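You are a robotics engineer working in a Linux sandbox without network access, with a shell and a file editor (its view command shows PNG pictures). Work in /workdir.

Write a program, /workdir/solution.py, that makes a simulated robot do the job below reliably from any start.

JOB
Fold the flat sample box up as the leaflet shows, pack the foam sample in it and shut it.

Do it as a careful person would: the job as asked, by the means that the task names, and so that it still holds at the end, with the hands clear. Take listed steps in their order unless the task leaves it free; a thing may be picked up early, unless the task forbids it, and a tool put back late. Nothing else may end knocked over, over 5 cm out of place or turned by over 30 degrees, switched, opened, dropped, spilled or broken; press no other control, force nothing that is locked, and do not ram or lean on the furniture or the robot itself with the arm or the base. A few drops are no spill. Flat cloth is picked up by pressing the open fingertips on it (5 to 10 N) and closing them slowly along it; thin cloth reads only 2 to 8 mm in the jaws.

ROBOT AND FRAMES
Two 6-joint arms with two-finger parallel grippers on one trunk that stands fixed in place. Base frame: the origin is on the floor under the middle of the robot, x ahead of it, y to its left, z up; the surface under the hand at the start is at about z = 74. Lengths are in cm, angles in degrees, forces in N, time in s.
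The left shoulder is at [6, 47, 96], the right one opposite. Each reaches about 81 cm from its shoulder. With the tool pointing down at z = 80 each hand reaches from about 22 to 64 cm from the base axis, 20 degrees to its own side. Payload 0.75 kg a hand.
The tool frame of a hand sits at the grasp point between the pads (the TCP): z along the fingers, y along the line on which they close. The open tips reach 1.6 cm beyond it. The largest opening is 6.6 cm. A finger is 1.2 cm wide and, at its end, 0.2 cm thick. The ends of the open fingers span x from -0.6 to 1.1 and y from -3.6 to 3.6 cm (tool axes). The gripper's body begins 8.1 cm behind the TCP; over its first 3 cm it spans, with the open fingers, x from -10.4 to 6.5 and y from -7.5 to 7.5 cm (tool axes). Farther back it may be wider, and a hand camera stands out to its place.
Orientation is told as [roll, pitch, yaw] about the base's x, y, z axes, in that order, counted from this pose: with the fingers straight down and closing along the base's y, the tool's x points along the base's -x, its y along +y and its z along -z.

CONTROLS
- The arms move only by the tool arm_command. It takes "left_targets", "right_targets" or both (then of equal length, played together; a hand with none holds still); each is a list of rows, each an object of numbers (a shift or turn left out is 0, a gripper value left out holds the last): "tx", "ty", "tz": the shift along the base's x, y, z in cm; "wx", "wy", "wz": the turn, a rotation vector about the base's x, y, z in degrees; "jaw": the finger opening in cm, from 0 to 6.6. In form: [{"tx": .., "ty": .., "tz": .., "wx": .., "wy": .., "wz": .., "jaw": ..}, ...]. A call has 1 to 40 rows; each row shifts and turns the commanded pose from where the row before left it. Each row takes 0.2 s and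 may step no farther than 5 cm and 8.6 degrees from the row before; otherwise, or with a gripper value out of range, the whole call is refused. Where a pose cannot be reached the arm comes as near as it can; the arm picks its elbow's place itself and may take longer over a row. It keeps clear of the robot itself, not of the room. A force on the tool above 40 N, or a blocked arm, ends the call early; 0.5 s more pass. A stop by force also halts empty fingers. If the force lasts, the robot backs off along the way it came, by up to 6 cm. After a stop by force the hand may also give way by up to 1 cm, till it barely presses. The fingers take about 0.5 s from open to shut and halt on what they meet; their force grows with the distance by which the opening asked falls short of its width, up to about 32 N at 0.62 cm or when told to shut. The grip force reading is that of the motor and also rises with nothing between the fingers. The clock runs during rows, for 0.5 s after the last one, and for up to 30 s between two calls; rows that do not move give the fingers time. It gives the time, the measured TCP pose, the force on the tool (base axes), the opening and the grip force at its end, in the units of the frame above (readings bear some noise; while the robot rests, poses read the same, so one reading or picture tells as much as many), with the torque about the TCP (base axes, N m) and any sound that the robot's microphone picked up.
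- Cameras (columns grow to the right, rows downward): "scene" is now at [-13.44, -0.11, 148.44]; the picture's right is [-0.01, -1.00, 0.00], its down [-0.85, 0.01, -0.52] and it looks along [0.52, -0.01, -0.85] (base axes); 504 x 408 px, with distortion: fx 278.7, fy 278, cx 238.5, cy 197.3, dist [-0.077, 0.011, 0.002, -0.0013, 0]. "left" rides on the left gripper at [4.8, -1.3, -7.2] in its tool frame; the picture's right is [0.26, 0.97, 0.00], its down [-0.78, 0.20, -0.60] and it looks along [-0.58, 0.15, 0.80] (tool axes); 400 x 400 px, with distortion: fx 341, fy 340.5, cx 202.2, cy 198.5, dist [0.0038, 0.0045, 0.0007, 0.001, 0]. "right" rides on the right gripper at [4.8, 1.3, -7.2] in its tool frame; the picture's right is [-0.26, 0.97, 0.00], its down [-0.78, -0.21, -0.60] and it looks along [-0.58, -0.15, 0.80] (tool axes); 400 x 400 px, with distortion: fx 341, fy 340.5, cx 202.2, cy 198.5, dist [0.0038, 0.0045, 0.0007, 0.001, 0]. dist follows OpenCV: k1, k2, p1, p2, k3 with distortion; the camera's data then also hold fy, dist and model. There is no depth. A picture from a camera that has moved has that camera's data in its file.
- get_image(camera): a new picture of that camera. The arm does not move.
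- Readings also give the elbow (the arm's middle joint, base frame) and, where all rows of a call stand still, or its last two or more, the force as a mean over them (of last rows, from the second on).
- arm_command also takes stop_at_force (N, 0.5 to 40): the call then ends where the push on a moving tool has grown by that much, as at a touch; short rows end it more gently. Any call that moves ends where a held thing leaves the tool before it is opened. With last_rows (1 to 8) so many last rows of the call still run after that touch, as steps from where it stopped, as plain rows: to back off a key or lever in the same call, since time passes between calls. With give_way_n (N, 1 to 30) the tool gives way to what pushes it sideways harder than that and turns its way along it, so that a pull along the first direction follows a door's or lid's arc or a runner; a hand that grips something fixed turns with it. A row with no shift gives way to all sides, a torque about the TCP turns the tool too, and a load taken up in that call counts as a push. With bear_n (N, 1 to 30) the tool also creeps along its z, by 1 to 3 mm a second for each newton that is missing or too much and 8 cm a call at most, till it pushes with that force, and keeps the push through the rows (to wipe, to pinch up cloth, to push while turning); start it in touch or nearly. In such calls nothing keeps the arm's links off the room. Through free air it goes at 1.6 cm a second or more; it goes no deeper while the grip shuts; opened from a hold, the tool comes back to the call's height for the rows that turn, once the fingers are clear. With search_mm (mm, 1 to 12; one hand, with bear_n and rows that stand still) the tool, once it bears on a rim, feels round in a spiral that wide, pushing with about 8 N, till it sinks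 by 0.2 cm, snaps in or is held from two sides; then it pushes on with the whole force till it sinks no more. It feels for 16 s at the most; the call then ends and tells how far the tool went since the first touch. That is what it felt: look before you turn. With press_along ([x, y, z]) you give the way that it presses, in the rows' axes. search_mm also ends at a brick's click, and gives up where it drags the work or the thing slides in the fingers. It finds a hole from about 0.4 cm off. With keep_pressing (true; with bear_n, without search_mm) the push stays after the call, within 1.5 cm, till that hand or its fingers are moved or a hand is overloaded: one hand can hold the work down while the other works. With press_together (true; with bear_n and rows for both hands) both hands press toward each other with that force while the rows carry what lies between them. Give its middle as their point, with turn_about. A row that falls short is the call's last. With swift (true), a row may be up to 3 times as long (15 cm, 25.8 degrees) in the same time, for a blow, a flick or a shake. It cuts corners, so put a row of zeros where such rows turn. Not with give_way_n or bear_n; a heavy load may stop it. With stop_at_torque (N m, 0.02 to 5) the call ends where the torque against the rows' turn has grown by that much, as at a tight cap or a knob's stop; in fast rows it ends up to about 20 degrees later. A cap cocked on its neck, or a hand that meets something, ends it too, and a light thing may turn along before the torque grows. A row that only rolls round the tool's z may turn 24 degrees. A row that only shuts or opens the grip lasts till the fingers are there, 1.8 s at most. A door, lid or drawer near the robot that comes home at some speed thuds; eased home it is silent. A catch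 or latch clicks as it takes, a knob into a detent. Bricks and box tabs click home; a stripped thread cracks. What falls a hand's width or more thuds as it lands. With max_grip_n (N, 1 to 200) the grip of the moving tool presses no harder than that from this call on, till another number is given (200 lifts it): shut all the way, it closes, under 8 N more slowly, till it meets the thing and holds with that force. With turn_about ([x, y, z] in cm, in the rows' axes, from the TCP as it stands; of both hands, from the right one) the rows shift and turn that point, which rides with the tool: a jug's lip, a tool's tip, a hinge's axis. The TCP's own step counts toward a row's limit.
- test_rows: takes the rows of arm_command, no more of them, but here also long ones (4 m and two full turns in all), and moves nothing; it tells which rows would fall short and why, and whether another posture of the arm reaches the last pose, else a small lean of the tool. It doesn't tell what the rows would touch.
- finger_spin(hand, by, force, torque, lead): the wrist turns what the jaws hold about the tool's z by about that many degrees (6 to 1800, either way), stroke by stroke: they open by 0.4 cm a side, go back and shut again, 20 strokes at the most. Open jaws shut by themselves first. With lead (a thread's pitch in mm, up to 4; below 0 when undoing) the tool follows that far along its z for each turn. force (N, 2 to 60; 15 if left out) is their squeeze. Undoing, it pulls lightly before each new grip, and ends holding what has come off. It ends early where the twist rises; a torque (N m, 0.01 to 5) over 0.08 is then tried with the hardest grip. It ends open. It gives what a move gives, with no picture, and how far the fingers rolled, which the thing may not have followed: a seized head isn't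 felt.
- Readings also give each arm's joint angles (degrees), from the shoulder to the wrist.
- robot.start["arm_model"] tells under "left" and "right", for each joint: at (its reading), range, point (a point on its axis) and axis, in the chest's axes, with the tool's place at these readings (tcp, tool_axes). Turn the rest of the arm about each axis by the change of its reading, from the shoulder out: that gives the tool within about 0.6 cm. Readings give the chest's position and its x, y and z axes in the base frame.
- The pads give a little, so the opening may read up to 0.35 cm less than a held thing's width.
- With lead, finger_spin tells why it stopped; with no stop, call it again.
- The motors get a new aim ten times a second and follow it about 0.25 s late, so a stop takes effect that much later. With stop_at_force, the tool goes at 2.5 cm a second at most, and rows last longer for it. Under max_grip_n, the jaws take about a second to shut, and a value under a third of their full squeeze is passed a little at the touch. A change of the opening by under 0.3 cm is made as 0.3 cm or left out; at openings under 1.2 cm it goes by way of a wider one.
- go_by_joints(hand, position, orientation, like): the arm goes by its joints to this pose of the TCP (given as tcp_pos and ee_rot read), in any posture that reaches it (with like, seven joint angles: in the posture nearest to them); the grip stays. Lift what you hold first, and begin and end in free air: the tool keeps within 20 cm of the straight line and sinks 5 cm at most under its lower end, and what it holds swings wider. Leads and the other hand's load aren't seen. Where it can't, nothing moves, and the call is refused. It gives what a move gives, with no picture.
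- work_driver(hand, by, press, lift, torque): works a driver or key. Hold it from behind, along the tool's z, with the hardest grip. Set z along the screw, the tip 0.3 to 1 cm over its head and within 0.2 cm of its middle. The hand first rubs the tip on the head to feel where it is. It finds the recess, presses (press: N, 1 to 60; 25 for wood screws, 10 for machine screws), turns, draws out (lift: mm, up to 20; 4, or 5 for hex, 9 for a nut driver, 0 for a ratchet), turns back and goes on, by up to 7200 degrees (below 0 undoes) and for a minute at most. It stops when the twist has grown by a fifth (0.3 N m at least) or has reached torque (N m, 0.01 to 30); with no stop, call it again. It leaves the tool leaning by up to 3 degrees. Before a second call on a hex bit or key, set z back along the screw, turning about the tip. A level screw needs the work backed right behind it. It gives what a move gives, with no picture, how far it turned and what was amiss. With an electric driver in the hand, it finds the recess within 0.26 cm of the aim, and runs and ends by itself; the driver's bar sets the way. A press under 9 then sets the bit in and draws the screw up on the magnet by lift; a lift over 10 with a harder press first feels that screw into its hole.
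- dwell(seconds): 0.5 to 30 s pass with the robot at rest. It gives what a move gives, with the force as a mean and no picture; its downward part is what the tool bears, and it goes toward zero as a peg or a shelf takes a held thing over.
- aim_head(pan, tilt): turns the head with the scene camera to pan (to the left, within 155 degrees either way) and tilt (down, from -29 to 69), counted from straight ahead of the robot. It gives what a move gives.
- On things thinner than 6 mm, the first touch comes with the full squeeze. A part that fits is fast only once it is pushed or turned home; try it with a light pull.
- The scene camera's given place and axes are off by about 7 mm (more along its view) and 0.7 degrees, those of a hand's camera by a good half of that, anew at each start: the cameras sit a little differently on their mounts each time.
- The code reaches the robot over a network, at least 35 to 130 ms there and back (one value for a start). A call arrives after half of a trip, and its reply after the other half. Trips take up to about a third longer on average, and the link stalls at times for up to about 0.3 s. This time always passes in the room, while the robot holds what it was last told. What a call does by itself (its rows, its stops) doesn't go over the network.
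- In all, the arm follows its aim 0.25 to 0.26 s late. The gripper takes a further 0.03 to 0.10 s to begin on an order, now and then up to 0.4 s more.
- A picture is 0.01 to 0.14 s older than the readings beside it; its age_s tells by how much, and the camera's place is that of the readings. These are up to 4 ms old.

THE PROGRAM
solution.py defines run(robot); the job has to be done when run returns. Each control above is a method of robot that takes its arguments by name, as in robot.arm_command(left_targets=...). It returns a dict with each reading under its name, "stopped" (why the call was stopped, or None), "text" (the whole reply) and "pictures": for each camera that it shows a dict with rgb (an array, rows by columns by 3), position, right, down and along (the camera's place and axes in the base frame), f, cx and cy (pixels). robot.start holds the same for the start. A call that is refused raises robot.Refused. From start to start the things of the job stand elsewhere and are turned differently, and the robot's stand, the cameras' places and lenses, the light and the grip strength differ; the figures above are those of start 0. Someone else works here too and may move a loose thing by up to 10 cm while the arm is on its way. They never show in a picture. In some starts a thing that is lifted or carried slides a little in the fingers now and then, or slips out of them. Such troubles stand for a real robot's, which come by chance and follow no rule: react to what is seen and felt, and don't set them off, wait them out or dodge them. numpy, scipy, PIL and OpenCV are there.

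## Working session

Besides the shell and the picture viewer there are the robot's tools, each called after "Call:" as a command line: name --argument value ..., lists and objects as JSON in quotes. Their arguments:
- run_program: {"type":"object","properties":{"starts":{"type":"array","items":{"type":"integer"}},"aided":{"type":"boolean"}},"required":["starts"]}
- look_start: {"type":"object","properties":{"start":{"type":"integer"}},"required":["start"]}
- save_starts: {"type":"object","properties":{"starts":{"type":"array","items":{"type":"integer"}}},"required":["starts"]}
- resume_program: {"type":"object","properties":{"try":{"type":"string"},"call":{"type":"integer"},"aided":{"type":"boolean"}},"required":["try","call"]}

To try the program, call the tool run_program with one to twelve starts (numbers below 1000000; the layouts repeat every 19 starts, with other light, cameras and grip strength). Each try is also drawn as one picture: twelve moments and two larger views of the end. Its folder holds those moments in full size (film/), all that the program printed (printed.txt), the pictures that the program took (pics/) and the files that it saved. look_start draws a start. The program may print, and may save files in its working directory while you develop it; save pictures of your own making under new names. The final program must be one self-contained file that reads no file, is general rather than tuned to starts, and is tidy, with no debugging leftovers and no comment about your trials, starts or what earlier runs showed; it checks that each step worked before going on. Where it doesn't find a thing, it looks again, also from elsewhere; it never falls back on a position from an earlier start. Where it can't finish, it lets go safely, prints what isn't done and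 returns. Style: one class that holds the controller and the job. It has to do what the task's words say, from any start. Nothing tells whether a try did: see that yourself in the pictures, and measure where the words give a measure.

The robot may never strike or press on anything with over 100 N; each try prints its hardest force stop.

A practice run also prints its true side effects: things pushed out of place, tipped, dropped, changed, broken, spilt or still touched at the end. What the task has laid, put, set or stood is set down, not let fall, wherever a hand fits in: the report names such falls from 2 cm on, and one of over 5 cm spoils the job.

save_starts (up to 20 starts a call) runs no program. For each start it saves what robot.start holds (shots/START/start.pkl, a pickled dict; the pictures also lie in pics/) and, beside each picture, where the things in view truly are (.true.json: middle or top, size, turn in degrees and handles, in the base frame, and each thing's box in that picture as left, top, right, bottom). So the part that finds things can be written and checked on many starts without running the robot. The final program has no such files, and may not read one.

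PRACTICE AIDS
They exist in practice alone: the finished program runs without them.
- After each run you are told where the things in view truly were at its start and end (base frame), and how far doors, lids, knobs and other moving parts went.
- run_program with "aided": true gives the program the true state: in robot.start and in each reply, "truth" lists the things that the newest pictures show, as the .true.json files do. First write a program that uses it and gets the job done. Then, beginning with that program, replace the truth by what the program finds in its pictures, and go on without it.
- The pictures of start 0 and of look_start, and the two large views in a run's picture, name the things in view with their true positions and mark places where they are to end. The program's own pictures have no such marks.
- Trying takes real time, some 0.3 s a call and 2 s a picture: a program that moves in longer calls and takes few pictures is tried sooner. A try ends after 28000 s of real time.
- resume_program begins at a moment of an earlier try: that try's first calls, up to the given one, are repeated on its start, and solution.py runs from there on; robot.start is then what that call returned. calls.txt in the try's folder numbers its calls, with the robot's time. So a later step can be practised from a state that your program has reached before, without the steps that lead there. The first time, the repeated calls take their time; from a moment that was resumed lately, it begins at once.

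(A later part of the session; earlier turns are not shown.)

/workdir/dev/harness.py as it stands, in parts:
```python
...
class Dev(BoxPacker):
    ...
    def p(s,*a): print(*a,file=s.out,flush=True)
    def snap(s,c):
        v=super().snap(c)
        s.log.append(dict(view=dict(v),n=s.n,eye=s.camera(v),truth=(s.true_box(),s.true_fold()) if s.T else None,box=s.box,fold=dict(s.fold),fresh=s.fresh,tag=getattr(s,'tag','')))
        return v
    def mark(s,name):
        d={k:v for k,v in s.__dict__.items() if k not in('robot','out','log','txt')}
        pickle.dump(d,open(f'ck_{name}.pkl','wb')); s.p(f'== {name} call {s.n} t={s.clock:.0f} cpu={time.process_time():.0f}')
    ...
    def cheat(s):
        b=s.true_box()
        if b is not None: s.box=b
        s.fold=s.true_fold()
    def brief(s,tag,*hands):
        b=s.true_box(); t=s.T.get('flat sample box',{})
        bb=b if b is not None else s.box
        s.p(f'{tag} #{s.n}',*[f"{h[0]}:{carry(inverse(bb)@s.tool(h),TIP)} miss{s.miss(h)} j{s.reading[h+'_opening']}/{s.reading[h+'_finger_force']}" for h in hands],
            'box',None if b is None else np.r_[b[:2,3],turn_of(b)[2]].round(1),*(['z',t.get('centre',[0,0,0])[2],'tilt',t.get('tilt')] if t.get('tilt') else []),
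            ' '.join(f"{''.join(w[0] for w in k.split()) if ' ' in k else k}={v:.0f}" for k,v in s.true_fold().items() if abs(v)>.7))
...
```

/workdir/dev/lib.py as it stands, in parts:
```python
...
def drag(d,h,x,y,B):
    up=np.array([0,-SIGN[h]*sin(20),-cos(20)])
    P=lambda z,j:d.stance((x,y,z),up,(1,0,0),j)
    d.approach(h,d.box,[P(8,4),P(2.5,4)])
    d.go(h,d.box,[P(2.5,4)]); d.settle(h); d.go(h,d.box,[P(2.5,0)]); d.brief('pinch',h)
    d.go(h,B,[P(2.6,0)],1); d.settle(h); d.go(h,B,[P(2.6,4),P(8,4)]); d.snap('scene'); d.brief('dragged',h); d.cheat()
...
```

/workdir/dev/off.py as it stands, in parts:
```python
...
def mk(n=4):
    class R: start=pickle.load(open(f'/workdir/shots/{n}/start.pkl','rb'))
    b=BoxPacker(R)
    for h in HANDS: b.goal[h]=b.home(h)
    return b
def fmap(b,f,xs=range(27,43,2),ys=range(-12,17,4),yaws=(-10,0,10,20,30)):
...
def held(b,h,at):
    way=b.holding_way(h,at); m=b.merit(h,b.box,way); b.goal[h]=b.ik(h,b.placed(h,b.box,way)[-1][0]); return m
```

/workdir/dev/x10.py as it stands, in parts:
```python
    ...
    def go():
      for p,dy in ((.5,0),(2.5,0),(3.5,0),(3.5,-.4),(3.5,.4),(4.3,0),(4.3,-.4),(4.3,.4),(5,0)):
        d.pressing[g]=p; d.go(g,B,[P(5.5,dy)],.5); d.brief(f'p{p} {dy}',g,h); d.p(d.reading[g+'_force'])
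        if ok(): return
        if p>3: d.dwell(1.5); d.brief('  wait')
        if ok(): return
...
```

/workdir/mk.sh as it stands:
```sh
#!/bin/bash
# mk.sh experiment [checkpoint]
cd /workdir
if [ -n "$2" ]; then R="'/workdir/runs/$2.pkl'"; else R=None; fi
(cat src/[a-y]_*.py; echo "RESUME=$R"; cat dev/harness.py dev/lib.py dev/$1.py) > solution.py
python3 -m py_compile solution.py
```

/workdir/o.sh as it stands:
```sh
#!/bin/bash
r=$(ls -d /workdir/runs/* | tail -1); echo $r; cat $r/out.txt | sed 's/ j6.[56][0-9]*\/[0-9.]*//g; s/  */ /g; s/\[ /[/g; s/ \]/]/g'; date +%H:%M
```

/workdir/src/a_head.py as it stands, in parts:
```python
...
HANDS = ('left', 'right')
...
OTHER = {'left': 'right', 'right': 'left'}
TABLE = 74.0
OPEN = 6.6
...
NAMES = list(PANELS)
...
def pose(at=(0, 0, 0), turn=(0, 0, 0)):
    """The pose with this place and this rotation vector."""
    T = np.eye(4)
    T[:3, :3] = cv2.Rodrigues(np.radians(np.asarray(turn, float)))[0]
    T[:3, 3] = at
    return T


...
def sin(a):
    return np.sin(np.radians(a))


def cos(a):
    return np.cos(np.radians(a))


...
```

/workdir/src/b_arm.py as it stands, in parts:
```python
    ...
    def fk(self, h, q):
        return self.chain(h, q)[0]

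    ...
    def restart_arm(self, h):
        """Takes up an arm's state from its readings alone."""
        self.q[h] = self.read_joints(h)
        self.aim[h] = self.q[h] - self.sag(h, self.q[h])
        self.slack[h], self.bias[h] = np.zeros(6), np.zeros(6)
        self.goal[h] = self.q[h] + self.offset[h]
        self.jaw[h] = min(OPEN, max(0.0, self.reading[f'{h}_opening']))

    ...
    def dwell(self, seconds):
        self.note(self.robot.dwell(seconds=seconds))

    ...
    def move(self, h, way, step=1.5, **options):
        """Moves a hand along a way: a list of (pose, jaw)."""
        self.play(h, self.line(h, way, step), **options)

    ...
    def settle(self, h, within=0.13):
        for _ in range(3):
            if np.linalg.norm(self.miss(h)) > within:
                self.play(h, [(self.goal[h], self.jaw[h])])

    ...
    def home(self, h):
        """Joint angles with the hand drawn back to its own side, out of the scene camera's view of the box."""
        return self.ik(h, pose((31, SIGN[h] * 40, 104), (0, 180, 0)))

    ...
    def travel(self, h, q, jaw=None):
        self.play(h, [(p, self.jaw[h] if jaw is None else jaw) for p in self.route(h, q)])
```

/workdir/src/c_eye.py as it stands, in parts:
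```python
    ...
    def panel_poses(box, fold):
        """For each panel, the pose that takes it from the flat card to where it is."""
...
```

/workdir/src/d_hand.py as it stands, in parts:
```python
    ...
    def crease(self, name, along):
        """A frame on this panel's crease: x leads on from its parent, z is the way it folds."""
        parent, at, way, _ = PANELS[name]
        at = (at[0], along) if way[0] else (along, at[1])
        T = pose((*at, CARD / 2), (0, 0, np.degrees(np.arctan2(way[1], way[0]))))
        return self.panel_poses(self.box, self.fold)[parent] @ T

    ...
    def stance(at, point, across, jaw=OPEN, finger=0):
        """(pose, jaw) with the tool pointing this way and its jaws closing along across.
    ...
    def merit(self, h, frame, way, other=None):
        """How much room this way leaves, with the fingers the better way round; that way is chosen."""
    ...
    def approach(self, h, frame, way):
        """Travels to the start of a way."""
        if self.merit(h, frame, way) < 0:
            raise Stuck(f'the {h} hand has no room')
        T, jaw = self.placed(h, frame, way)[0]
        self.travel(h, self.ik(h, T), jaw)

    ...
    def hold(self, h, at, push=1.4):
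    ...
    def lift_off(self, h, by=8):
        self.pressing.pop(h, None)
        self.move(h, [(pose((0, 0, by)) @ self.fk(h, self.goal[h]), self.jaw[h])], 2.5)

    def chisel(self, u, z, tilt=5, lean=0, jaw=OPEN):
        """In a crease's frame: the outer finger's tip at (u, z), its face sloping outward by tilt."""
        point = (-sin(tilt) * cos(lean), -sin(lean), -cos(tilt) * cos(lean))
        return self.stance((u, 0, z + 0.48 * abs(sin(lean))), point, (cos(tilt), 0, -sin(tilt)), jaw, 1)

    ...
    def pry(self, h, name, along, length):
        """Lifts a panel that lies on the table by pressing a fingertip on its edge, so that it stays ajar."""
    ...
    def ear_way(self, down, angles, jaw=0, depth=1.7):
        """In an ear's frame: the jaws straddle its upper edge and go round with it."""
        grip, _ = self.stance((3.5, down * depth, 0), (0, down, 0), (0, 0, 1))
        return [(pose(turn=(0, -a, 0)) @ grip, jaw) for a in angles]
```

```bash
cd /workdir; cat dev/harness.py dev/lib.py; for f in x1 x5 x7 x8 x9 x10 off; do echo "#### $f"; cat dev/$f.py; done
```

```text
import pickle, time, traceback
np.set_printoptions(precision=2,suppress=True,linewidth=200)
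class Tap:
    def __init__(s,r,own): s.r=r; s.own=own; s.start=r.start; s.Refused=r.Refused
    def __getattr__(s,n):
        def f(**k):
            o=getattr(s.r,n)(**k); s.own.got(o,n); return o
        return f
class Dev(BoxPacker):
    def __init__(s,robot):
        s.n=0; s.T={}; s.log=[]; s.out=open('out.txt','w'); s.clock=0; s.txt=open('texts.txt','w'); s.fresh=set()
        s.got(robot.start,'start'); s.n=0
        super().__init__(Tap(robot,s))
        if RESUME:
            s.__dict__.update(pickle.load(open(RESUME,'rb'))); s.pressing=dict(s.pressing or {})
    def got(s,o,n):
        print(s.n+1,n,o.get('text','').split('truth')[0][:1500],file=s.txt,flush=True)
        s.n+=1; s.clock=o.get('clock',s.clock)
        for t in o.get('truth',[]): s.T[t['name'].replace('flat sample box ','')]=t
        s.fresh={t['name'].replace('flat sample box ','') for t in o.get('truth',[])}
    def p(s,*a): print(*a,file=s.out,flush=True)
    def snap(s,c):
        v=super().snap(c)
        s.log.append(dict(view=dict(v),n=s.n,eye=s.camera(v),truth=(s.true_box(),s.true_fold()) if s.T else None,box=s.box,fold=dict(s.fold),fresh=s.fresh,tag=getattr(s,'tag','')))
        return v
    def mark(s,name):
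        d={k:v for k,v in s.__dict__.items() if k not in('robot','out','log','txt')}
        pickle.dump(d,open(f'ck_{name}.pkl','wb')); s.p(f'== {name} call {s.n} t={s.clock:.0f} cpu={time.process_time():.0f}')
    TN={'front':'front wall','top':'wall top','inner':'inner wall','back':'back wall','lid':'lid','flap':'lid flap'}
    for e,f in (('far','right'),('near','left')):
        TN.update({f'{e} side':f'{f} side',f'{e} front ear':f'{f} front ear',f'{e} back ear':f'{f} back ear',f'{e} wing':f'{f} lid wing'})
    def true_fold(s): return {n:float(s.T[s.TN[n]]['now']) if n in s.TN and s.TN[n] in s.T else 0.0 for n in NAMES}
    def true_box(s):
        ref={'front wall':(0,-9.05),'back wall':(0,8.85),'left side':(-9.62,-.115),'right side':(9.62,-.115)}
        k=[n for n in ref if n in s.T and n in s.fresh]
        if len(k)<2: return None
        A=np.array([ref[n] for n in k])@[1,1j]; P=np.array([s.T[n]['pivot'][:2] for n in k])@[1,1j]
        z=((P-P.mean())*np.conj(A-A.mean())).sum(); z/=abs(z); c=P.mean()-z*A.mean()
        return getattr(s,'G',np.eye(4))@pose((c.real,c.imag,TABLE),(0,0,np.degrees(np.angle(z))))
    def cheat(s):
        b=s.true_box()
        if b is not None: s.box=b
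        s.fold=s.true_fold()
    def brief(s,tag,*hands):
        b=s.true_box(); t=s.T.get('flat sample box',{})
        bb=b if b is not None else s.box
        s.p(f'{tag} #{s.n}',*[f"{h[0]}:{carry(inverse(bb)@s.tool(h),TIP)} miss{s.miss(h)} j{s.reading[h+'_opening']}/{s.reading[h+'_finger_force']}" for h in hands],
            'box',None if b is None else np.r_[b[:2,3],turn_of(b)[2]].round(1),*(['z',t.get('centre',[0,0,0])[2],'tilt',t.get('tilt')] if t.get('tilt') else []),
            ' '.join(f"{''.join(w[0] for w in k.split()) if ' ' in k else k}={v:.0f}" for k,v in s.true_fold().items() if abs(v)>.7))
def run(robot):
    d=Dev(robot)
    try: main(d)
    except Exception: d.p(traceback.format_exc()); print('EXC')
    finally:
        for l in d.log: l['view'].pop('redness',None)
        pickle.dump(d.log,open('log.pkl','wb')); d.p('end',d.n,d.clock)
def ear(d,h,name,over,hold=5):
    d.cheat(); side=name.split()[0]+' side'; d.fold[side]=87
    F=d.crease(name,14.64*(1 if 'far' in name else -1)); down=-np.sign(F[2,1]); a=d.fold[name]
    W=lambda *k,**kw:d.ear_way(down,*k,**kw)
    way=W([a],3,-3)+W(np.arange(0,over+1,20)); d.p(name,'merit',d.merit(h,F,way))
    d.approach(h,F,way); d.go(h,F,W([a],3)); d.settle(h); d.go(h,F,W([a])); d.brief('start',h)
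    d.go(h,F,W(np.linspace(a,90,9))); d.brief(' ',h); d.go(h,F,W(np.linspace(90,over,8))); d.brief(' ',h)
    d.dwell(hold); d.brief('held',h); d.go(h,F,W(np.linspace(over,90,7))+W([90],2.5)+W([90],2.5,-3)); d.brief('free',h)
def drag(d,h,x,y,B):
    up=np.array([0,-SIGN[h]*sin(20),-cos(20)])
    P=lambda z,j:d.stance((x,y,z),up,(1,0,0),j)
    d.approach(h,d.box,[P(8,4),P(2.5,4)])
    d.go(h,d.box,[P(2.5,4)]); d.settle(h); d.go(h,d.box,[P(2.5,0)]); d.brief('pinch',h)
    d.go(h,B,[P(2.6,0)],1); d.settle(h); d.go(h,B,[P(2.6,4),P(8,4)]); d.snap('scene'); d.brief('dragged',h); d.cheat()
def e(a): return np.array([cos(a),sin(a)])
def spot(a,f,r=3.7): return 5.25*e(a)+.5*e(a+f*.3)+r*e(a+f)+CARD/2*e(a+f-90)
def snd(d):
    l=[l for l in d.reading['text'].split('\n') if 'sound' in l or 'hear' in l or 'click' in l]
    if l: d.p(l)

def foam(d,F,P,h='right'):
    G=lambda z,j:d.stance((0,0,z),np.array([0,0,-1.]),(0,1,0),j)
    d.approach(h,F,[G(7,OPEN),G(1,OPEN)]); d.go(h,F,[G(4,OPEN)]); d.settle(h); d.go(h,F,[G(.6,OPEN)],1); d.brief("at",h); d.go(h,F,[G(.6,0)],max_grip_n=4); d.dwell(1.5); d.brief("shut",h); d.go(h,F,[G(8,0)]); d.brief('up',h)
    d.go(h,P,[G(8,0),G(.8,0)]); d.settle(h); d.brief("set",h); d.go(h,P,[G(.8,OPEN)],max_grip_n=200); d.go(h,P,[G(9,OPEN)]); d.foam=P
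def over(d,h,name,y,top,hold):
    L=5.16; lean=20*SIGN[h]*(1 if 'far' in name else -1); d.cheat(); F=d.crease(name,y)
    way=[d.chisel(3,8,0,lean)]+d.sweep_way(L,(70,90,110,130,150,top),lean)
    d.approach(h,F,way); d.go(h,F,way[1:],.8); d.brief('over',h); d.dwell(hold); d.brief('held',h)
    d.go(h,F,d.sweep_way(L,(150,130,110,80,60),lean)+[d.chisel(3,8,0,lean)],1.5); d.brief('free',h)
def snd(d):
    l=[l for l in d.reading['text'].split('truth')[0].split('\n') if l and not l.startswith(('left','right','chest','head','clock'))]
    if l: d.p(l)
#### x1
def main(d):
    d.play({h:[(p,OPEN) for p in d.sweep([d.goal[h],d.home(h)])] for h in HANDS})
    d.note(d.robot.aim_head(pan=0,tilt=56),{})
    v=d.snap('scene'); d.box=d.find_flat(v); d.p(d.box[:2,3],turn_of(d.box)); d.p(d.add_sighting(v,0))
    L=d.T.get('leaflet for the sample box')
    if L: d.leaflet=pose((*L['centre'][:2],TABLE),(0,0,L['yaw']+90))@pose((-9.65,0,0))
    F=d.T['foam sample']; d.foam=pose((*F['centre'][:2],TABLE),(0,0,F['yaw']))
    d.calibrate(); d.brief('scene')
    for h in HANDS:
        d.survey(h,0,7); d.p(h,len(d.sightings),d.offset[h],d.mount[h],d.box[:2,3],turn_of(d.box)[2],'miss',d.miss(h))
        d.travel(h,d.home(h))
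    d.snap('scene'); d.brief('cal',*HANDS); d.p(d.offset,d.mount,d.box[:2,3],turn_of(d.box)[2])
    d.mark('cal')
    for h in HANDS:
        s=SIGN[h]
        for x,y,lean,yaw in ((0,0,25,90),(8,8*s,10,0),(-6,4*s,30,-90)):
            T=d.box@pose((x,y,0),(-s*lean,0,0))@pose(turn=(0,0,yaw))@pose(turn=(0,180,0))@pose(-TIP)
            up=lambda z:pose((0,0,z))@T
            d.p('leeway',d.leeway(h,d.ik(h,up(3))),d.room(h,d.ik(h,up(0))))
            d.travel(h,d.ik(h,up(3))); d.brief('over',h); d.settle(h); d.brief('settled',h)
            for z in (1,-.3,-1.0,1):
                d.pressing={h} if z<0 else set(); d.move({h:[(up(z),OPEN)]},step=1); d.brief(f'  z={z}',h)
            d.move({h:[(up(3),OPEN)]})
        d.travel(h,d.home(h))
#### x5
def side(d,h,name,y):
    L=5.16; lean=20*SIGN[h]*(1 if 'far' in name else -1)
    d.cheat(); d.approach(h,d.crease(name,y),[d.chisel(L+.8,6),d.chisel(L+.8,0)]+d.sweep_way(L,(30,90,150),lean))
    for k in range(6):
        d.cheat()
        if d.fold[name]>10: break
        r=d.pry(h,name,y,L); d.brief(f'pry {r:.2f}',h)
    F=d.crease(name,y); a=d.fold[name]
    d.go(h,F,[d.chisel(L+.8,max(.1,L*sin(a)-1.1))]); d.go(h,F,d.sweep_way(L,np.arange(a,91,15),lean),.8); d.brief('90',h)
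    d.go(h,F,d.sweep_way(L,(110,130,150),lean),.8); d.brief('150',h); d.dwell(5); d.brief('held',h)
    d.go(h,F,d.sweep_way(L,(130,110,80,60),lean)+[d.chisel(3,8,0,lean)],1.5); d.brief('free',h)
def main(d):
    d.snap('scene'); d.cheat(); d.flip['right']=0
    side(d,'left','far side',4)
    d.lift_off('right'); d.travel('right',d.home('right')); d.snap('scene'); d.cheat(); d.mark('far')
    h='left'; up=np.array([0,-sin(20),-cos(20)])
    P=lambda z,j,dx=0:d.stance((9.62+dx,3,z),up,(1,0,0),j)
    d.approach(h,d.box,[P(8,4),P(2.5,4)])
    d.go(h,d.box,[P(2.5,4)]); d.settle(h); d.go(h,d.box,[P(2.5,0)]); d.brief('pinch',h)
    for z in (1.5,4):
        d.go(h,d.box,[P(2.5+z,0,-z*z/48)],1); d.brief(f'lift {z}',h); d.p(d.T['flat sample box'])
    d.go(h,d.box,[P(2.5,0)],1); d.brief('down',h)
    B=pose((39,3,TABLE),(0,0,10)); d.go(h,B,[P(2.6,0)],1); d.settle(h); d.go(h,B,[P(2.6,4),P(8,4)]); d.snap('scene'); d.brief('dragged',h); d.cheat()
    d.hold(h,(0,6)); d.brief('hold',h)
    side(d,'right','near side',-5); d.snap('scene'); d.mark('sides')
#### x7
def main(d):
    F=d.T['foam sample']; d.p(d.G); d.foam=d.G@pose((36.8,-24.4,TABLE),(0,0,47)); h='right'
    G=lambda z,j:d.stance((0,0,z),np.array([0,0,-1.]),(0,1,0),j)
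    d.approach(h,d.foam,[G(12,OPEN),G(1,OPEN)]); d.snap(h)
    d.go(h,d.foam,[G(5,OPEN)]); d.settle(h); d.snap(h)
    d.go(h,d.foam,[G(.8,OPEN)],1); d.brief('at',h)
    for j in (5.4,5.0,4.6):
        d.go(h,d.foam,[G(.8,j)]); d.brief('grip',h)
    d.go(h,d.foam,[G(5,4.6)]); d.brief('up',h); d.snap(h)
    P=pose((46,-31,TABLE),(0,0,0))
    d.go(h,P,[G(5,4.6),G(.8,4.6)]); d.settle(h); d.go(h,P,[G(.8,OPEN),G(8,OPEN)]); d.foam=P; d.snap('scene'); d.p(d.T['foam sample']); d.cheat()
    d.hold('left',(0,1)); d.brief('hold','left'); d.mark('D')
    name='front'; L=10.8
    Fr=d.crease(name,0)
    d.approach(h,Fr,[d.chisel(L+.8,6),d.chisel(L+.8,0)])
    d.go(h,Fr,[d.chisel(L+.8,.6)]); d.settle(h); d.pressing[h]=.4
    d.go(h,Fr,[d.chisel(L+.8,-CARD/2)],.5); d.go(h,Fr,[d.chisel(L-.9,-CARD/2)],.5); del d.pressing[h]; d.brief('pre',h); d.snap(h)
    for a in (4,8,14,20,26,32):
        d.go(h,Fr,[d.chisel((L-.9)*cos(a),L*sin(a)-CARD/2)],.2); d.brief(f'a={a}',h); d.p(d.fingertip(h,Fr,1))
    d.snap(h); d.go(h,Fr,[d.chisel(L+.8,L*sin(32))]); d.brief('off',h); d.snap('scene'); d.brief('off',h); d.mark('pried')
#### x8
def main(d):
    h='right'; d.cheat(); XR=-4.5; F=d.crease('front',XR); d.p(inverse(d.box)@F)
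    def upper(p,t,j,l=0): return d.chisel(*(p+j*e(-t)),t,l,j)
    def both(f,a,r):
        p=spot(a,f,r); v=p-3.5*e(a)-(CARD/2,0)
        return upper(p,max(0,np.degrees(np.arctan2(v[1],-v[0]))),np.hypot(v[0],max(v[1],0)))
    w2=[upper(spot(a,f,r),55,6.4) for a,f,r in ((35,20,4.6),(43,21,4.6),(62,23,4.6),(80,26,4.6),(87,36,4.6),(89,50,4.6),(88,62,4.55))]
    w3=[both(f,a,r) for f,a,r in ((74,85,4.5),(88,83,4.4),(72,80,4.6),(58,80,4.6),(72,81,4.4),(86,82,4.1),(98,83,3.9),(110,84,3.8),(125,86,3.8),(140,87,3.6),(155,88,3.5))]
    S=lambda l,j,z=1.9:d.stance((XR,-8.8,z+.48*sin(l)),np.array([sin(l),0,-cos(l)]),(0,-1,0),j)
    for f in (0,1):
        d.flip[h]=f
        for w,fr in ((w2+w3,F),([S(l,1) for l in (0,10,20,30,40)],d.box)):
            q=d.ik(h,[T for T,_ in d.placed(h,fr,w)]); d.p(f,d.leeway(h,q),[round(float(d.room(h,p)),1) for p in q])
    d.flip[h]=1
    d.go(h,F,w2[:1]); d.go(h,F,w2[1:]+w3[:2],.7); d.brief('88',h); d.dwell(2); d.go(h,F,w3[2:],.7); d.brief('155',h)
    B=d.box
    d.go(h,B,[S(12,1.2),S(25,.8),S(40,.8)],.7); d.brief('lean',h); d.mark('lean')
    d.lift_off('left'); g='left'; d.brief('alone',h)
    P=lambda z:d.stance((5,-8.6,z),np.array([0,-sin(18),-cos(18)]),(1,0,0),0)
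    d.p(d.merit(g,B,[P(9),P(5.3)])); d.approach(g,B,[P(9),P(5.3)]); d.go(g,B,[P(6.6)]); d.settle(g); d.brief('over',g,h); d.snap(g); d.snap('scene')
    for p in (.5,2.5,3.5,4.5,5.2):
        d.pressing[g]=p; d.go(g,B,[P(5.5)],.5); d.brief(f'p{p}',g); d.p(d.reading[g+'_force']); snd(d)
        if 'click' in d.reading['text']: break
    d.lift_off(g); d.travel(g,d.home(g),OPEN); d.go(h,B,[S(40,3),S(40,3,7)]); d.travel(h,d.home(h),OPEN); d.snap('scene'); d.brief('done'); d.cheat(); d.mark('latched')
#### x9
def main(d):
    foam(d,d.G@pose((36.8,-24.4,TABLE),(0,0,47)),pose((47,-32,TABLE)))
    over(d,'right','near side',-4,163,3); d.travel('right',d.home('right'))
    d.lift_off('left'); d.travel('left',d.home('left')); d.snap('scene'); d.cheat(); d.hold('right',(0,-4))
    over(d,'left','far side',4,168,1); d.travel('left',d.home('left')); d.snap('scene'); d.brief('sides'); d.mark('sides')
    ear(d,'left','near back ear',160,2); ear(d,'left','far back ear',165,1)
    d.travel('left',d.home('left')); d.lift_off('right'); d.travel('right',d.home('right')); d.snap('scene'); d.cheat()
    d.hold('left',(0,1))
    ear(d,'right','near front ear',155,2); ear(d,'right','far front ear',160,1)
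    d.travel('right',d.home('right')); d.snap('scene'); d.cheat(); d.brief('ears'); d.mark('ears')
    h='right'; d.approach(h,d.crease('inner',0),[d.chisel(5.85,6),d.chisel(5.85,0)]); d.pry(h,'inner',0,5.05); d.snap('scene'); d.brief('pried',h); d.mark('pried')
#### x10
def main(d):
    h='right'; XR=-4.5; B=d.box
    S=lambda l,j,z=1.2:d.stance((XR,-8.8,z+.48*sin(l)),np.array([sin(l),0,-cos(l)]),(0,-1,0),j)
    d.go(h,B,[S(40,1.3)]); d.go(h,B,[S(40,1.3)]); d.play(h,[(d.goal[h],.68)]*4); d.brief('firm',h)
    d.lift_off('left'); g='left'; d.brief('alone',h)
    P=lambda z,dy=0:d.stance((4.6,-8.65+dy,z),np.array([0,-sin(16),-cos(16)]),(1,0,0),0)
    d.approach(g,B,[P(9),P(5.3)]); d.go(g,B,[P(6.6)]); d.settle(g); d.brief('over',g,h)
    def ok(): snd(d); return 'click' in d.reading['text']
    def go():
      for p,dy in ((.5,0),(2.5,0),(3.5,0),(3.5,-.4),(3.5,.4),(4.3,0),(4.3,-.4),(4.3,.4),(5,0)):
        d.pressing[g]=p; d.go(g,B,[P(5.5,dy)],.5); d.brief(f'p{p} {dy}',g,h); d.p(d.reading[g+'_force'])
        if ok(): return
        if p>3: d.dwell(1.5); d.brief('  wait')
        if ok(): return
    go()
    d.lift_off(g); d.travel(g,d.home(g),OPEN); d.go(h,B,[S(40,3),S(40,3,7)]); d.travel(h,d.home(h),OPEN); d.snap('scene'); d.brief('done'); d.cheat(); d.mark('latched')
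#### off
import sys,pickle,glob,types,numpy as np
np.set_printoptions(precision=1,suppress=True,linewidth=220)
src=''.join(open(f).read() for f in sorted(glob.glob('/workdir/src/[a-y]_*.py')))
exec(compile(src,'src','exec'),globals())
def mk(n=4):
    class R: start=pickle.load(open(f'/workdir/shots/{n}/start.pkl','rb'))
    b=BoxPacker(R)
    for h in HANDS: b.goal[h]=b.home(h)
    return b
def fmap(b,f,xs=range(27,43,2),ys=range(-12,17,4),yaws=(-10,0,10,20,30)):
    print('      '+'   '.join(f'yaw {w:3d} y={ys[0]}..{ys[-1]}'.ljust(3*len(ys)) for w in yaws))
    for x in xs:
        row=[]
        for w in yaws:
            s=''
            for y in ys:
                b.box=pose((x,y,TABLE),(0,0,w))
                for h in HANDS: b.goal[h]=b.home(h)
                m=f(); s+='  .' if m<0 else f'{min(m,9):3.0f}'
            row.append(s)
        print(f'x={x:3d}',' | '.join(row))
def held(b,h,at):
    way=b.holding_way(h,at); m=b.merit(h,b.box,way); b.goal[h]=b.ik(h,b.placed(h,b.box,way)[-1][0]); return m
```

View /workdir/start0/pics/000_scene.png

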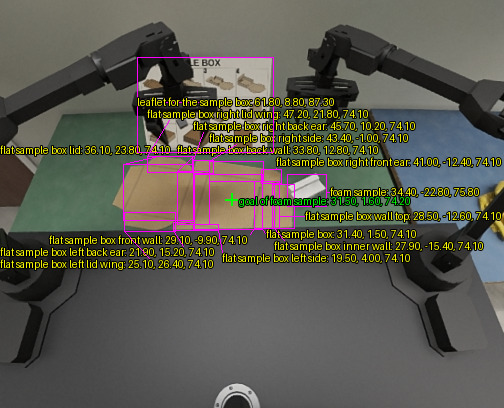

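```bash
cd /workdir; cat /tmp/s2.py; cat > /tmp/s3.py <<'E'
exec(open('/workdir/dev/off.py').read())
b=mk()
for n in NAMES:
    if 'side' in n or 'ear' in n or n in('front','top','inner'): b.fold[n]=90
def wing(name,h='left'):
    def f():
        m=held(b,OTHER[h],(0,-2))
        F=b.crease(name,29.3); down=-np.sign(F[2,1])
        way=b.ear_way(down,[0],3,-3)+b.ear_way(down,np.arange(0,151,25))
        return min(m,b.merit(h,F,way))
    return f
for back,lid in((50,0),(50,20)):
  b.fold['back'],b.fold['lid']=back,lid
  for n in('far wing','near wing'):
    print(n,back,lid); fmap(b,wing(n),xs=range(30,43,3),ys=range(-8,13,4),yaws=(-20,-10,0,10))
E
python3 /tmp/s3.py
```

```text
exec(open('/workdir/dev/off.py').read())
b=mk(4); print(b.limits['left'], b.links['left'])
def e(a): return np.array([cos(a),0,sin(a)])
def corner(bk,l): return 5.15*e(bk)+17.15*e(bk+l)
def grip(bk,l,f,r=1.5,j=0):
    A=bk+l+f; return b.stance(corner(bk,l)+r*e(A),-e(A),e(A-90),j)
def flap(Amax):
    m0=held(b,'right',(0,0))
    F=b.crease('back',0)
    w=[b.chisel(27.5,0),b.chisel(27.5,.65,50),b.chisel(24.5,.65,50)]+[grip(*a) for a in ((5,5,30),(30,10,25),(60,10,20),(90,5,10),(60,5,45),(35,5,70),(30,5,Amax-35))]
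    return min(m0,b.merit('left',F,w))
for A in (125,140,155):
    print('Amax',A); fmap(b,lambda:flap(A),xs=range(29,40,3),ys=range(-12,9,4),yaws=(-30,-15,0,15))
def wings(bk,lean,which):
    b.fold.update(back=bk,lid=5,flap=178)
    F=b.crease('back',0); A=bk+5
    w=[b.stance(corner(bk,5)-3*e(A),-e(A),e(A-90),0)]
    m=b.merit('left',F,w); b.goal['left']=b.ik('left',b.placed('left',F,w)[0][0])
    for n in which:
        s=1 if n=='far' else -1
        G=b.crease(n+' wing',23)
        w=[b.chisel(5.5,3,5,lean*s),b.chisel(5.5,-1.2,5,lean*s)]+[b.chisel(3.4*cos(a),3.4*sin(a),0,lean*s) for a in (45,90,130,160)]
        m=min(m,b.merit('right',G,w))
    b.fold.update(back=0,lid=0,flap=0)
    return m
for bk,lean in ((55,0),(70,0),(70,20),(70,-20),(85,20),(85,-20)):
  for which in (['far'],['near']):
    print('wings',bk,lean,which); fmap(b,lambda:wings(bk,lean,which),xs=range(29,40,3),ys=range(-12,9,4),yaws=(-30,-15,0,15))
far wing 50 0
      yaw -20 y=-8..12     yaw -10 y=-8..12     yaw   0 y=-8..12     yaw  10 y=-8..12  
x= 30   .  .  .  .  1  3 |   1  1  1  1  2  4 |   3  3  3  4  4  4 |   4  4  4  4  4  4
x= 33   .  .  .  0  2  4 |   2  1  2  2  3  4 |   4  4  4  3  4  4 |   4  4  4  4  4  4
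x= 36   .  .  0  1  3  4 |   3  2  3  3  4  4 |   4  4  4  3  4  4 |   4  4  4  4  4  3
x= 39   .  .  .  .  1  3 |   4  3  4  3  3  4 |   4  4  4  4  3  3 |   4  4  4  4  3  2
x= 42   .  .  .  .  .  . |   .  3  4  4  3  3 |   4  4  4  4  3  1 |   4  4  4  4  3  .
near wing 50 0
      yaw -20 y=-8..12     yaw -10 y=-8..12     yaw   0 y=-8..12     yaw  10 y=-8..12  
x= 30   .  .  .  .  1  3 |   1  1  1  1  2  4 |   3  3  3  3  3  3 |   .  .  .  1  3  3
x= 33   .  .  .  0  2  4 |   2  1  2  2  3  4 |   4  4  4  4  4  4 |   .  .  1  3  3  3
x= 36   0  .  0  1  3  4 |   3  2  3  3  4  4 |   4  4  4  4  4  4 |   0  1  2  3  3  3
x= 39   1  1  1  2  4  4 |   4  3  4  4  4  4 |   4  4  4  4  4  3 |   1  2  4  4  4  2
x= 42   2  2  3  4  4  3 |   4  4  4  4  4  3 |   4  4  4  4  4  1 |   3  4  4  4  3  .
far wing 50 20
      yaw -20 y=-8..12     yaw -10 y=-8..12     yaw   0 y=-8..12     yaw  10 y=-8..12  
x= 30   .  .  .  .  1  3 |   1  1  1  1  2  4 |   3  3  3  4  4  4 |   4  4  4  4  4  4
x= 33   .  .  .  0  2  4 |   2  1  2  2  3  4 |   4  4  4  4  4  4 |   4  4  4  4  4  4
x= 36   .  .  .  1  3  4 |   .  2  3  3  4  4 |   4  4  4  4  4  4 |   4  4  4  4  4  3
x= 39   .  .  .  .  .  2 |   .  .  3  4  4  4 |   4  4  4  4  4  3 |   4  4  4  4  4  2
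x= 42   .  .  .  .  .  . |   .  .  .  .  3  3 |   .  4  4  4  4  1 |   4  4  4  4  3  .
near wing 50 20
      yaw -20 y=-8..12     yaw -10 y=-8..12     yaw   0 y=-8..12     yaw  10 y=-8..12  
x= 30   .  .  .  .  1  3 |   1  1  1  1  2  4 |   3  3  3  4  4  4 |   4  4  4  4  4  4
x= 33   .  .  .  0  2  4 |   2  1  2  2  3  4 |   4  4  4  4  4  4 |   4  4  4  4  4  4
x= 36   0  .  0  1  3  4 |   3  2  3  3  4  4 |   4  4  4  4  4  4 |   4  4  4  4  4  3
x= 39   1  1  1  2  4  4 |   4  3  4  4  4  4 |   4  4  4  4  4  3 |   4  4  4  4  4  2
x= 42   2  2  3  4  4  3 |   4  4  3  4  4  3 |   4  4  4  4  4  1 |   4  4  4  4  3  .
```

```bash
cd /workdir; cat > dev/x11.py <<'E'
def E(a): return np.array([cos(a),0,sin(a)])
def corner(bk,l): return 5.15*E(bk)+17.15*E(bk+l)
def main(d):
    d.n=276; d.pressing={}; d.reading=d.robot.start
    for h in HANDS: d.restart_arm(h)
    d.jaw['right']=None
    h='right'; d.move(h,[(d.fk(h,d.goal[h]),3)],max_grip_n=200); d.move(h,[(d.fk(h,d.goal[h])@pose((0,0,-7)),3)])
    for h in HANDS: d.travel(h,d.home(h),OPEN)
    d.snap('scene'); d.cheat(); d.brief('start')
    drag(d,'left',9.62,0,pose((35,5,TABLE),(0,0,0))); d.travel('left',d.home('left'),OPEN)
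    d.snap('scene'); d.cheat(); d.hold('right',(0,-2)); d.mark('latched')
    h='left'; d.approach(h,d.crease('flap',0),[d.chisel(5.2,6),d.chisel(5.2,0)])
    for k in range(4):
        r=d.pry(h,'flap',0,4.43); d.snap('scene'); d.brief(f'pried {r:.2f}',h); d.cheat()
        if d.fold['flap']>8: break
    d.snap(h); d.mark('pried')
E
./mk.sh x11 038_start4/ck_press
```

```text
(no output)
```

Call:
resume_program --try "044_start4" --call 276 --aided true

```text
start 4: the program ran to its end; ended at 637 s after 65 calls; force stops 0; side effects: sample box is still touched; picture: runs/050_start4/film.png
truly, at the start (base frame, cm): flat sample box middle [36.2, 4.1, 74.1], turned 10.0 degrees; foam sample middle [36.8, -24.4, 75.7], turned 47.0 degrees; flat sample box inside top [36.2, 4.3, 74.2], turned 10.0 degrees; flat sample box inner wall middle [39.2, -12.8, 74.1], turned to -0.0 degrees (shut 90.0, open 0.0); flat sample box left front ear middle [26.2, -9.5, 74.1], turned to -0.0 degrees (shut 90.0, open 0.0); flat sample box wall top middle [38.7, -10.0, 74.1], turned to -0.0 degrees (shut 90.0, open 0.0); flat sample box front wall middle [38.2, -7.3, 74.1], turned to -0.0 degrees (shut 90.0, open 0.0); flat sample box back wall middle [34.1, 15.5, 74.1], turned to -0.0 degrees (shut 90.0, open 0.0); flat sample box left back ear middle [22.2, 13.3, 74.1], turned to 0.0 degrees (shut 90.0, open 0.0); flat sample box lid middle [32.1, 26.5, 74.1], turned to 0.0 degrees (shut 90.0, open 0.0); flat sample box right back ear middle [46.1, 17.6, 74.1], turned to 0.0 degrees (shut 90.0, open 0.0); flat sample box left side middle [24.2, 2.0, 74.1], turned to 0.0 degrees (shut 90.0, open 0.0); flat sample box left lid wing middle [20.9,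 24.9, 74.1], turned to 0.0 degrees (shut 90.0, open 0.0); flat sample box right side middle [48.2, 6.3, 74.1], turned to 0.0 degrees (shut 90.0, open 0.0); flat sample box right front ear middle [50.2, -5.2, 74.1], turned to -0.0 degrees (shut 90.0, open 0.0); flat sample box right lid wing middle [43.2, 28.9, 74.1], turned to 0.0 degrees (shut 90.0, open 0.0)
truly, at the end (base frame, cm): flat sample box middle [35.9, 5.4, 74.1], turned 1.0 degrees; foam sample middle [47.0, -30.9, 75.7], turned 1.0 degrees; flat sample box inside top [35.9, 5.5, 74.2], turned 1.0 degrees; flat sample box lid flap middle [35.6, 39.0, 74.1], turned to 0.1 degrees (shut 90.0, open 0.0); flat sample box inner wall middle [36.0, -3.1, 76.7], turned to 87.0 degrees (shut 90.0, open 0.0); flat sample box right side middle [45.5, 5.5, 76.7], turned to 90.0 degrees (shut 90.0, open 0.0); flat sample box left side middle [26.2, 5.3, 76.7], turned to 89.5 degrees (shut 90.0, open 0.0); flat sample box lid middle [35.7, 28.2, 74.1], turned to -0.0 degrees (shut 90.0, open 0.0); flat sample box left back ear middle [28.9, 13.9, 76.7], turned to 93.0 degrees (shut 90.0, open 0.0); flat sample box right back ear middle [42.6, 14.4, 76.7], turned to 84.8 degrees (shut 90.0, open 0.0); flat sample box back wall middle [35.8, 17.0, 74.1], turned to 0.0 degrees (shut 90.0, open 0.0); flat sample box left lid wing middle [24.3, 28.4, 74.1], turned to 0.2 degrees (shut 90.0, open 0.0); flat sample box right lid wing middle [47.0, 28.7, 74.1], turned to 0.9 degrees (shut 90.0, open 0.0); leaflet for the sample box middle [70.5, 5.5, 87.3], turned -93.0 degrees
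truly, parts that move: flat sample box inner wall turns from 90 (shut) to 0 (open) degrees: -0 at the start, -0 to 124.4 on the way, 87 at the end; flat sample box left front ear turns from 90 (shut) to 0 (open) degrees: -0 at the start, -0 to -0 on the way, -0 at the end; flat sample box wall top turns from 90 (shut) to 0 (open) degrees: -0 at the start, -0 to 93 on the way, 92.3 at the end; flat sample box front wall turns from 90 (shut) to 0 (open) degrees: -0 at the start, -0 to 90.4 on the way, 89.5 at the end; flat sample box back wall turns from 90 (shut) to 0 (open) degrees: -0 at the start, -3.2 to 0.6 on the way, 0 at the end; flat sample box left back ear turns from 90 (shut) to 0 (open) degrees: 0 at the start, 0 to 93 on the way, 93 at the end; flat sample box lid turns from 90 (shut) to 0 (open) degrees: 0 at the start, -1.7 to 0.7 on the way, -0 at the end; flat sample box right back ear turns from 90 (shut) to 0 (open) degrees: 0 at the start, 0 to 84.9 on the way, 84.8 at the end
```

```bash
cd /workdir; ./o.sh
```

```text
/workdir/runs/050_start4
start #282 box [30.5 2.7 -10.1] front=90 top=92 inner=87 fs=90 ffe=88 fbe=85 fw=1 ns=90 nfe=90 nbe=93
pinch #288 l:[9.73 -0.21 3.47] miss[-0.33 0.24 -0.97] j0.08/33.0 box [30.7 2.6 -9.6] front=90 top=92 inner=87 fs=90 ffe=88 fbe=85 fw=1 ns=90 nfe=90 nbe=93
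dragged #294 l:[9.74 -0.19 8.98] miss[-0.34 0.15 -0.98] j3.99/0.1 box [35.2 5. 0.1] front=90 top=92 inner=87 fs=90 ffe=88 fbe=85 fw=1 ns=90 nfe=90 nbe=93
== latched call 303 t=588 cpu=1
pried 4.33 #313 l:[-1. 32.65 3.83] miss[0.8 0.16 -0.61] box [35.3 5.3 -0.2] front=90 top=92 inner=87 fs=90 ffe=88 fbe=85 fw=1 ns=90 nfe=90 nbe=93
pried 4.30 #322 l:[-0.82 32.92 3.91] miss[0.72 0.17 -0.69] box [35.4 5.3 -0.2] front=90 top=92 inner=87 fs=90 ffe=88 fbe=85 fw=1 ns=90 nfe=90 nbe=93
pried 4.35 #331 l:[-0.8 32.97 3.83] miss[0.8 0.07 -0.61] box [35.4 5.3 -0.2] front=90 top=92 inner=87 fs=90 ffe=88 fbe=85 fw=1 ns=90 nfe=90 nbe=93
pried 4.35 #340 l:[-0.82 33. 3.94] miss[0.82 0.07 -0.72] box [35.4 5.4 -0.2] front=90 top=92 inner=87 fs=90 ffe=88 fbe=85 fw=1 ns=90 nfe=90 nbe=93
== pried call 341 t=637 cpu=1
end 341 636.9
21:19
```

```bash
cd /workdir; cat >> dev/lib.py <<'E'
def E(a): return np.array([cos(a),0,sin(a)])
def corner(bk,l): return 5.15*E(bk)+17.15*E(bk+l)
def fgrip(d,bk,l,f,r=1.5,j=0):
    A=bk+l+f; return d.stance(corner(bk,l)+r*E(A),-E(A),E(A-90),j)
def wall(d,j,z=2.2,x=0,l=0): return d.stance((x,-8.8,z+.48*sin(l)),np.array([sin(l),0,-cos(l)]),(0,-1,0),j)
def tipped(a): return pose((0,-9.1,0),(a,0,0))@pose((0,9.1,0))
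E
cat > dev/x12.py <<'E'
def main(d):
    h='right'; g='left'; d.lift_off(h); d.cheat(); B=d.box
    d.approach(h,B,[wall(d,4,8),wall(d,4)]); d.go(h,B,[wall(d,4)]); d.settle(h); d.go(h,B,[wall(d,0)]); d.brief('pinch',h); d.cheat()
    F=d.crease('back',0)
    w=[d.chisel(28,5,50),d.chisel(28,.65,50),d.chisel(23.5,.65,50)]+[fgrip(d,*a) for a in ((5,5,30),(30,10,25),(60,10,20),(90,5,10))]
    d.approach(g,F,w); d.go(g,F,w[1:2]); d.settle(g); d.brief('wait',g)
    for a in (8,16,24):
        d.go(h,B@tipped(a),[wall(d,0)]); d.snap('scene'); d.brief(f'tip {a}',h); d.p(d.T['flat sample box']['centre'],d.T['lid flap']['centre'])
    d.snap(g); d.go(g,F,w[2:3]); d.go(h,B,[wall(d,0)]); d.snap('scene'); d.brief('down',g,h); d.snap(g)
    d.go(g,F,[fgrip(d,5,3,32,1.5,3)]); d.brief('in',g); d.go(g,F,[fgrip(d,5,3,32,1.5,0)]); d.brief('grip',g)
    for a in ((30,10,10),(60,10,5),(80,8,2),(92,3,0)):
        d.go(g,F,[fgrip(d,*a)]); d.brief(f'{a}',g,h)
    d.snap('scene'); d.dwell(2); d.go(g,F,[fgrip(d,75,3,2),fgrip(d,55,3,5)]); d.brief('back',g); d.mark('raised')
    d.go(g,F,[fgrip(d,55,3,5,1.5,4),fgrip(d,55,3,5,8,4)]); d.snap('scene'); d.brief('free',g); d.cheat()
    for n in ('far wing','near wing'):
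        F=d.crease(n,29.3); down=-np.sign(F[:3,1]@d.panel_poses(d.box,d.fold)['lid'][:3,1]); W=lambda *k:d.ear_way(down,*k)
        way=W([0],4,-7)+W(np.arange(0,151,25)); d.p(n,d.merit(g,F,way))
        d.approach(g,F,way); d.go(g,F,W([0],4)); d.settle(g); d.go(g,F,W([0])); d.brief('start',g)
        d.go(g,F,W(np.linspace(0,90,9))); d.brief(' ',g); d.go(g,F,W(np.linspace(90,150,7))); d.brief(' ',g); d.snap('scene')
        d.dwell(2); d.go(g,F,W(np.linspace(150,85,7))+W([85],3)+W([85],3,-7)); d.snap('scene'); d.brief('free',g); d.cheat()
    d.mark('wings')
E
./mk.sh x12 050_start4/ck_latched
```

```text
(no output)
```

Call:
resume_program --try "050_start4" --call 303 --aided true

```text
start 4: the program ran to its end; ended at 686 s after 59 calls; force stops 0; side effects: sample box front is still touched; sample box inner is still touched; picture: runs/051_start4/film.png
truly, at the start (base frame, cm): flat sample box middle [36.2, 4.1, 74.1], turned 10.0 degrees; foam sample middle [36.8, -24.4, 75.7], turned 47.0 degrees; flat sample box inside top [36.2, 4.3, 74.2], turned 10.0 degrees; flat sample box inner wall middle [39.2, -12.8, 74.1], turned to -0.0 degrees (shut 90.0, open 0.0); flat sample box left front ear middle [26.2, -9.5, 74.1], turned to -0.0 degrees (shut 90.0, open 0.0); flat sample box wall top middle [38.7, -10.0, 74.1], turned to -0.0 degrees (shut 90.0, open 0.0); flat sample box front wall middle [38.2, -7.3, 74.1], turned to -0.0 degrees (shut 90.0, open 0.0); flat sample box back wall middle [34.1, 15.5, 74.1], turned to -0.0 degrees (shut 90.0, open 0.0); flat sample box left back ear middle [22.2, 13.3, 74.1], turned to 0.0 degrees (shut 90.0, open 0.0); flat sample box lid middle [32.1, 26.5, 74.1], turned to 0.0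 degrees (shut 90.0, open 0.0); flat sample box right back ear middle [46.1, 17.6, 74.1], turned to 0.0 degrees (shut 90.0, open 0.0); flat sample box left side middle [24.2, 2.0, 74.1], turned to 0.0 degrees (shut 90.0, open 0.0); flat sample box left lid wing middle [20.9, 24.9, 74.1], turned to 0.0 degrees (shut 90.0, open 0.0); flat sample box right side middle [48.2, 6.3, 74.1], turned to 0.0 degrees (shut 90.0, open 0.0); flat sample box right front ear middle [50.2, -5.2, 74.1], turned to -0.0 degrees (shut 90.0, open 0.0); flat sample box right lid wing middle [43.2, 28.9, 74.1], turned to 0.0 degrees (shut 90.0, open 0.0)
truly, at the end (base frame, cm): flat sample box middle [36.2, 5.4, 74.1], turned -1.0 degrees; foam sample middle [47.0, -30.9, 75.7], turned 1.0 degrees; flat sample box inside top [36.2, 5.5, 74.2], turned -1.0 degrees; flat sample box inner wall middle [36.0, -3.1, 76.7], turned to 91.5 degrees (shut 90.0, open 0.0); flat sample box front wall middle [36.0, -3.6, 76.7], turned to 89.5 degrees (shut 90.0, open 0.0); flat sample box wall top middle [36.0, -3.4, 79.3], turned to 89.1 degrees (shut 90.0, open 0.0); flat sample box lid flap middle [36.6, 37.3, 82.8], turned to -13.0 degrees (shut 90.0, open 0.0); flat sample box left side middle [26.5, 5.5, 76.7], turned to 89.4 degrees (shut 90.0, open 0.0); flat sample box right side middle [45.8, 5.3, 76.7], turned to 89.5 degrees (shut 90.0, open 0.0); flat sample box left lid wing middle [26.9, 26.9, 81.5], turned to 81.7 degrees (shut 90.0, open 0.0); flat sample box left back ear middle [29.4, 14.1, 76.7], turned to 92.9 degrees (shut 90.0, open 0.0); flat sample box right back ear middle [43.1, 14.2, 76.7], turned to 85.4 degrees (shut 90.0, open 0.0); flat sample box lid middle [36.5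, 27.1, 79.4], turned to -4.5 degrees (shut 90.0, open 0.0); flat sample box back wall middle [36.3, 16.7, 75.2], turned to 25.3 degrees (shut 90.0, open 0.0); flat sample box right lid wing middle [46.0, 26.6, 81.5], turned to 81.5 degrees (shut 90.0, open 0.0); leaflet for the sample box middle [70.5, 5.5, 87.3], turned -93.0 degrees
truly, parts that move: flat sample box inner wall turns from 90 (shut) to 0 (open) degrees: -0 at the start, -0 to 91.5 on the way, 91.5 at the end; flat sample box left front ear turns from 90 (shut) to 0 (open) degrees: -0 at the start, -0 to -0 on the way, -0 at the end; flat sample box wall top turns from 90 (shut) to 0 (open) degrees: -0 at the start, -0 to 92.6 on the way, 89.1 at the end; flat sample box front wall turns from 90 (shut) to 0 (open) degrees: -0 at the start, -0 to 90.4 on the way, 89.5 at the end; flat sample box back wall turns from 90 (shut) to 0 (open) degrees: -0 at the start, -17.1 to 80.7 on the way, 25.3 at the end; flat sample box left back ear turns from 90 (shut) to 0 (open) degrees: 0 at the start, 0 to 93 on the way, 92.9 at the end; flat sample box lid turns from 90 (shut) to 0 (open) degrees: 0 at the start, -11.7 to 20.1 on the way, -4.5 at the end; flat sample box right back ear turns from 90 (shut) to 0 (open) degrees: 0 at the start, 0 to 89.1 on the way, 85.4 at the end
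```

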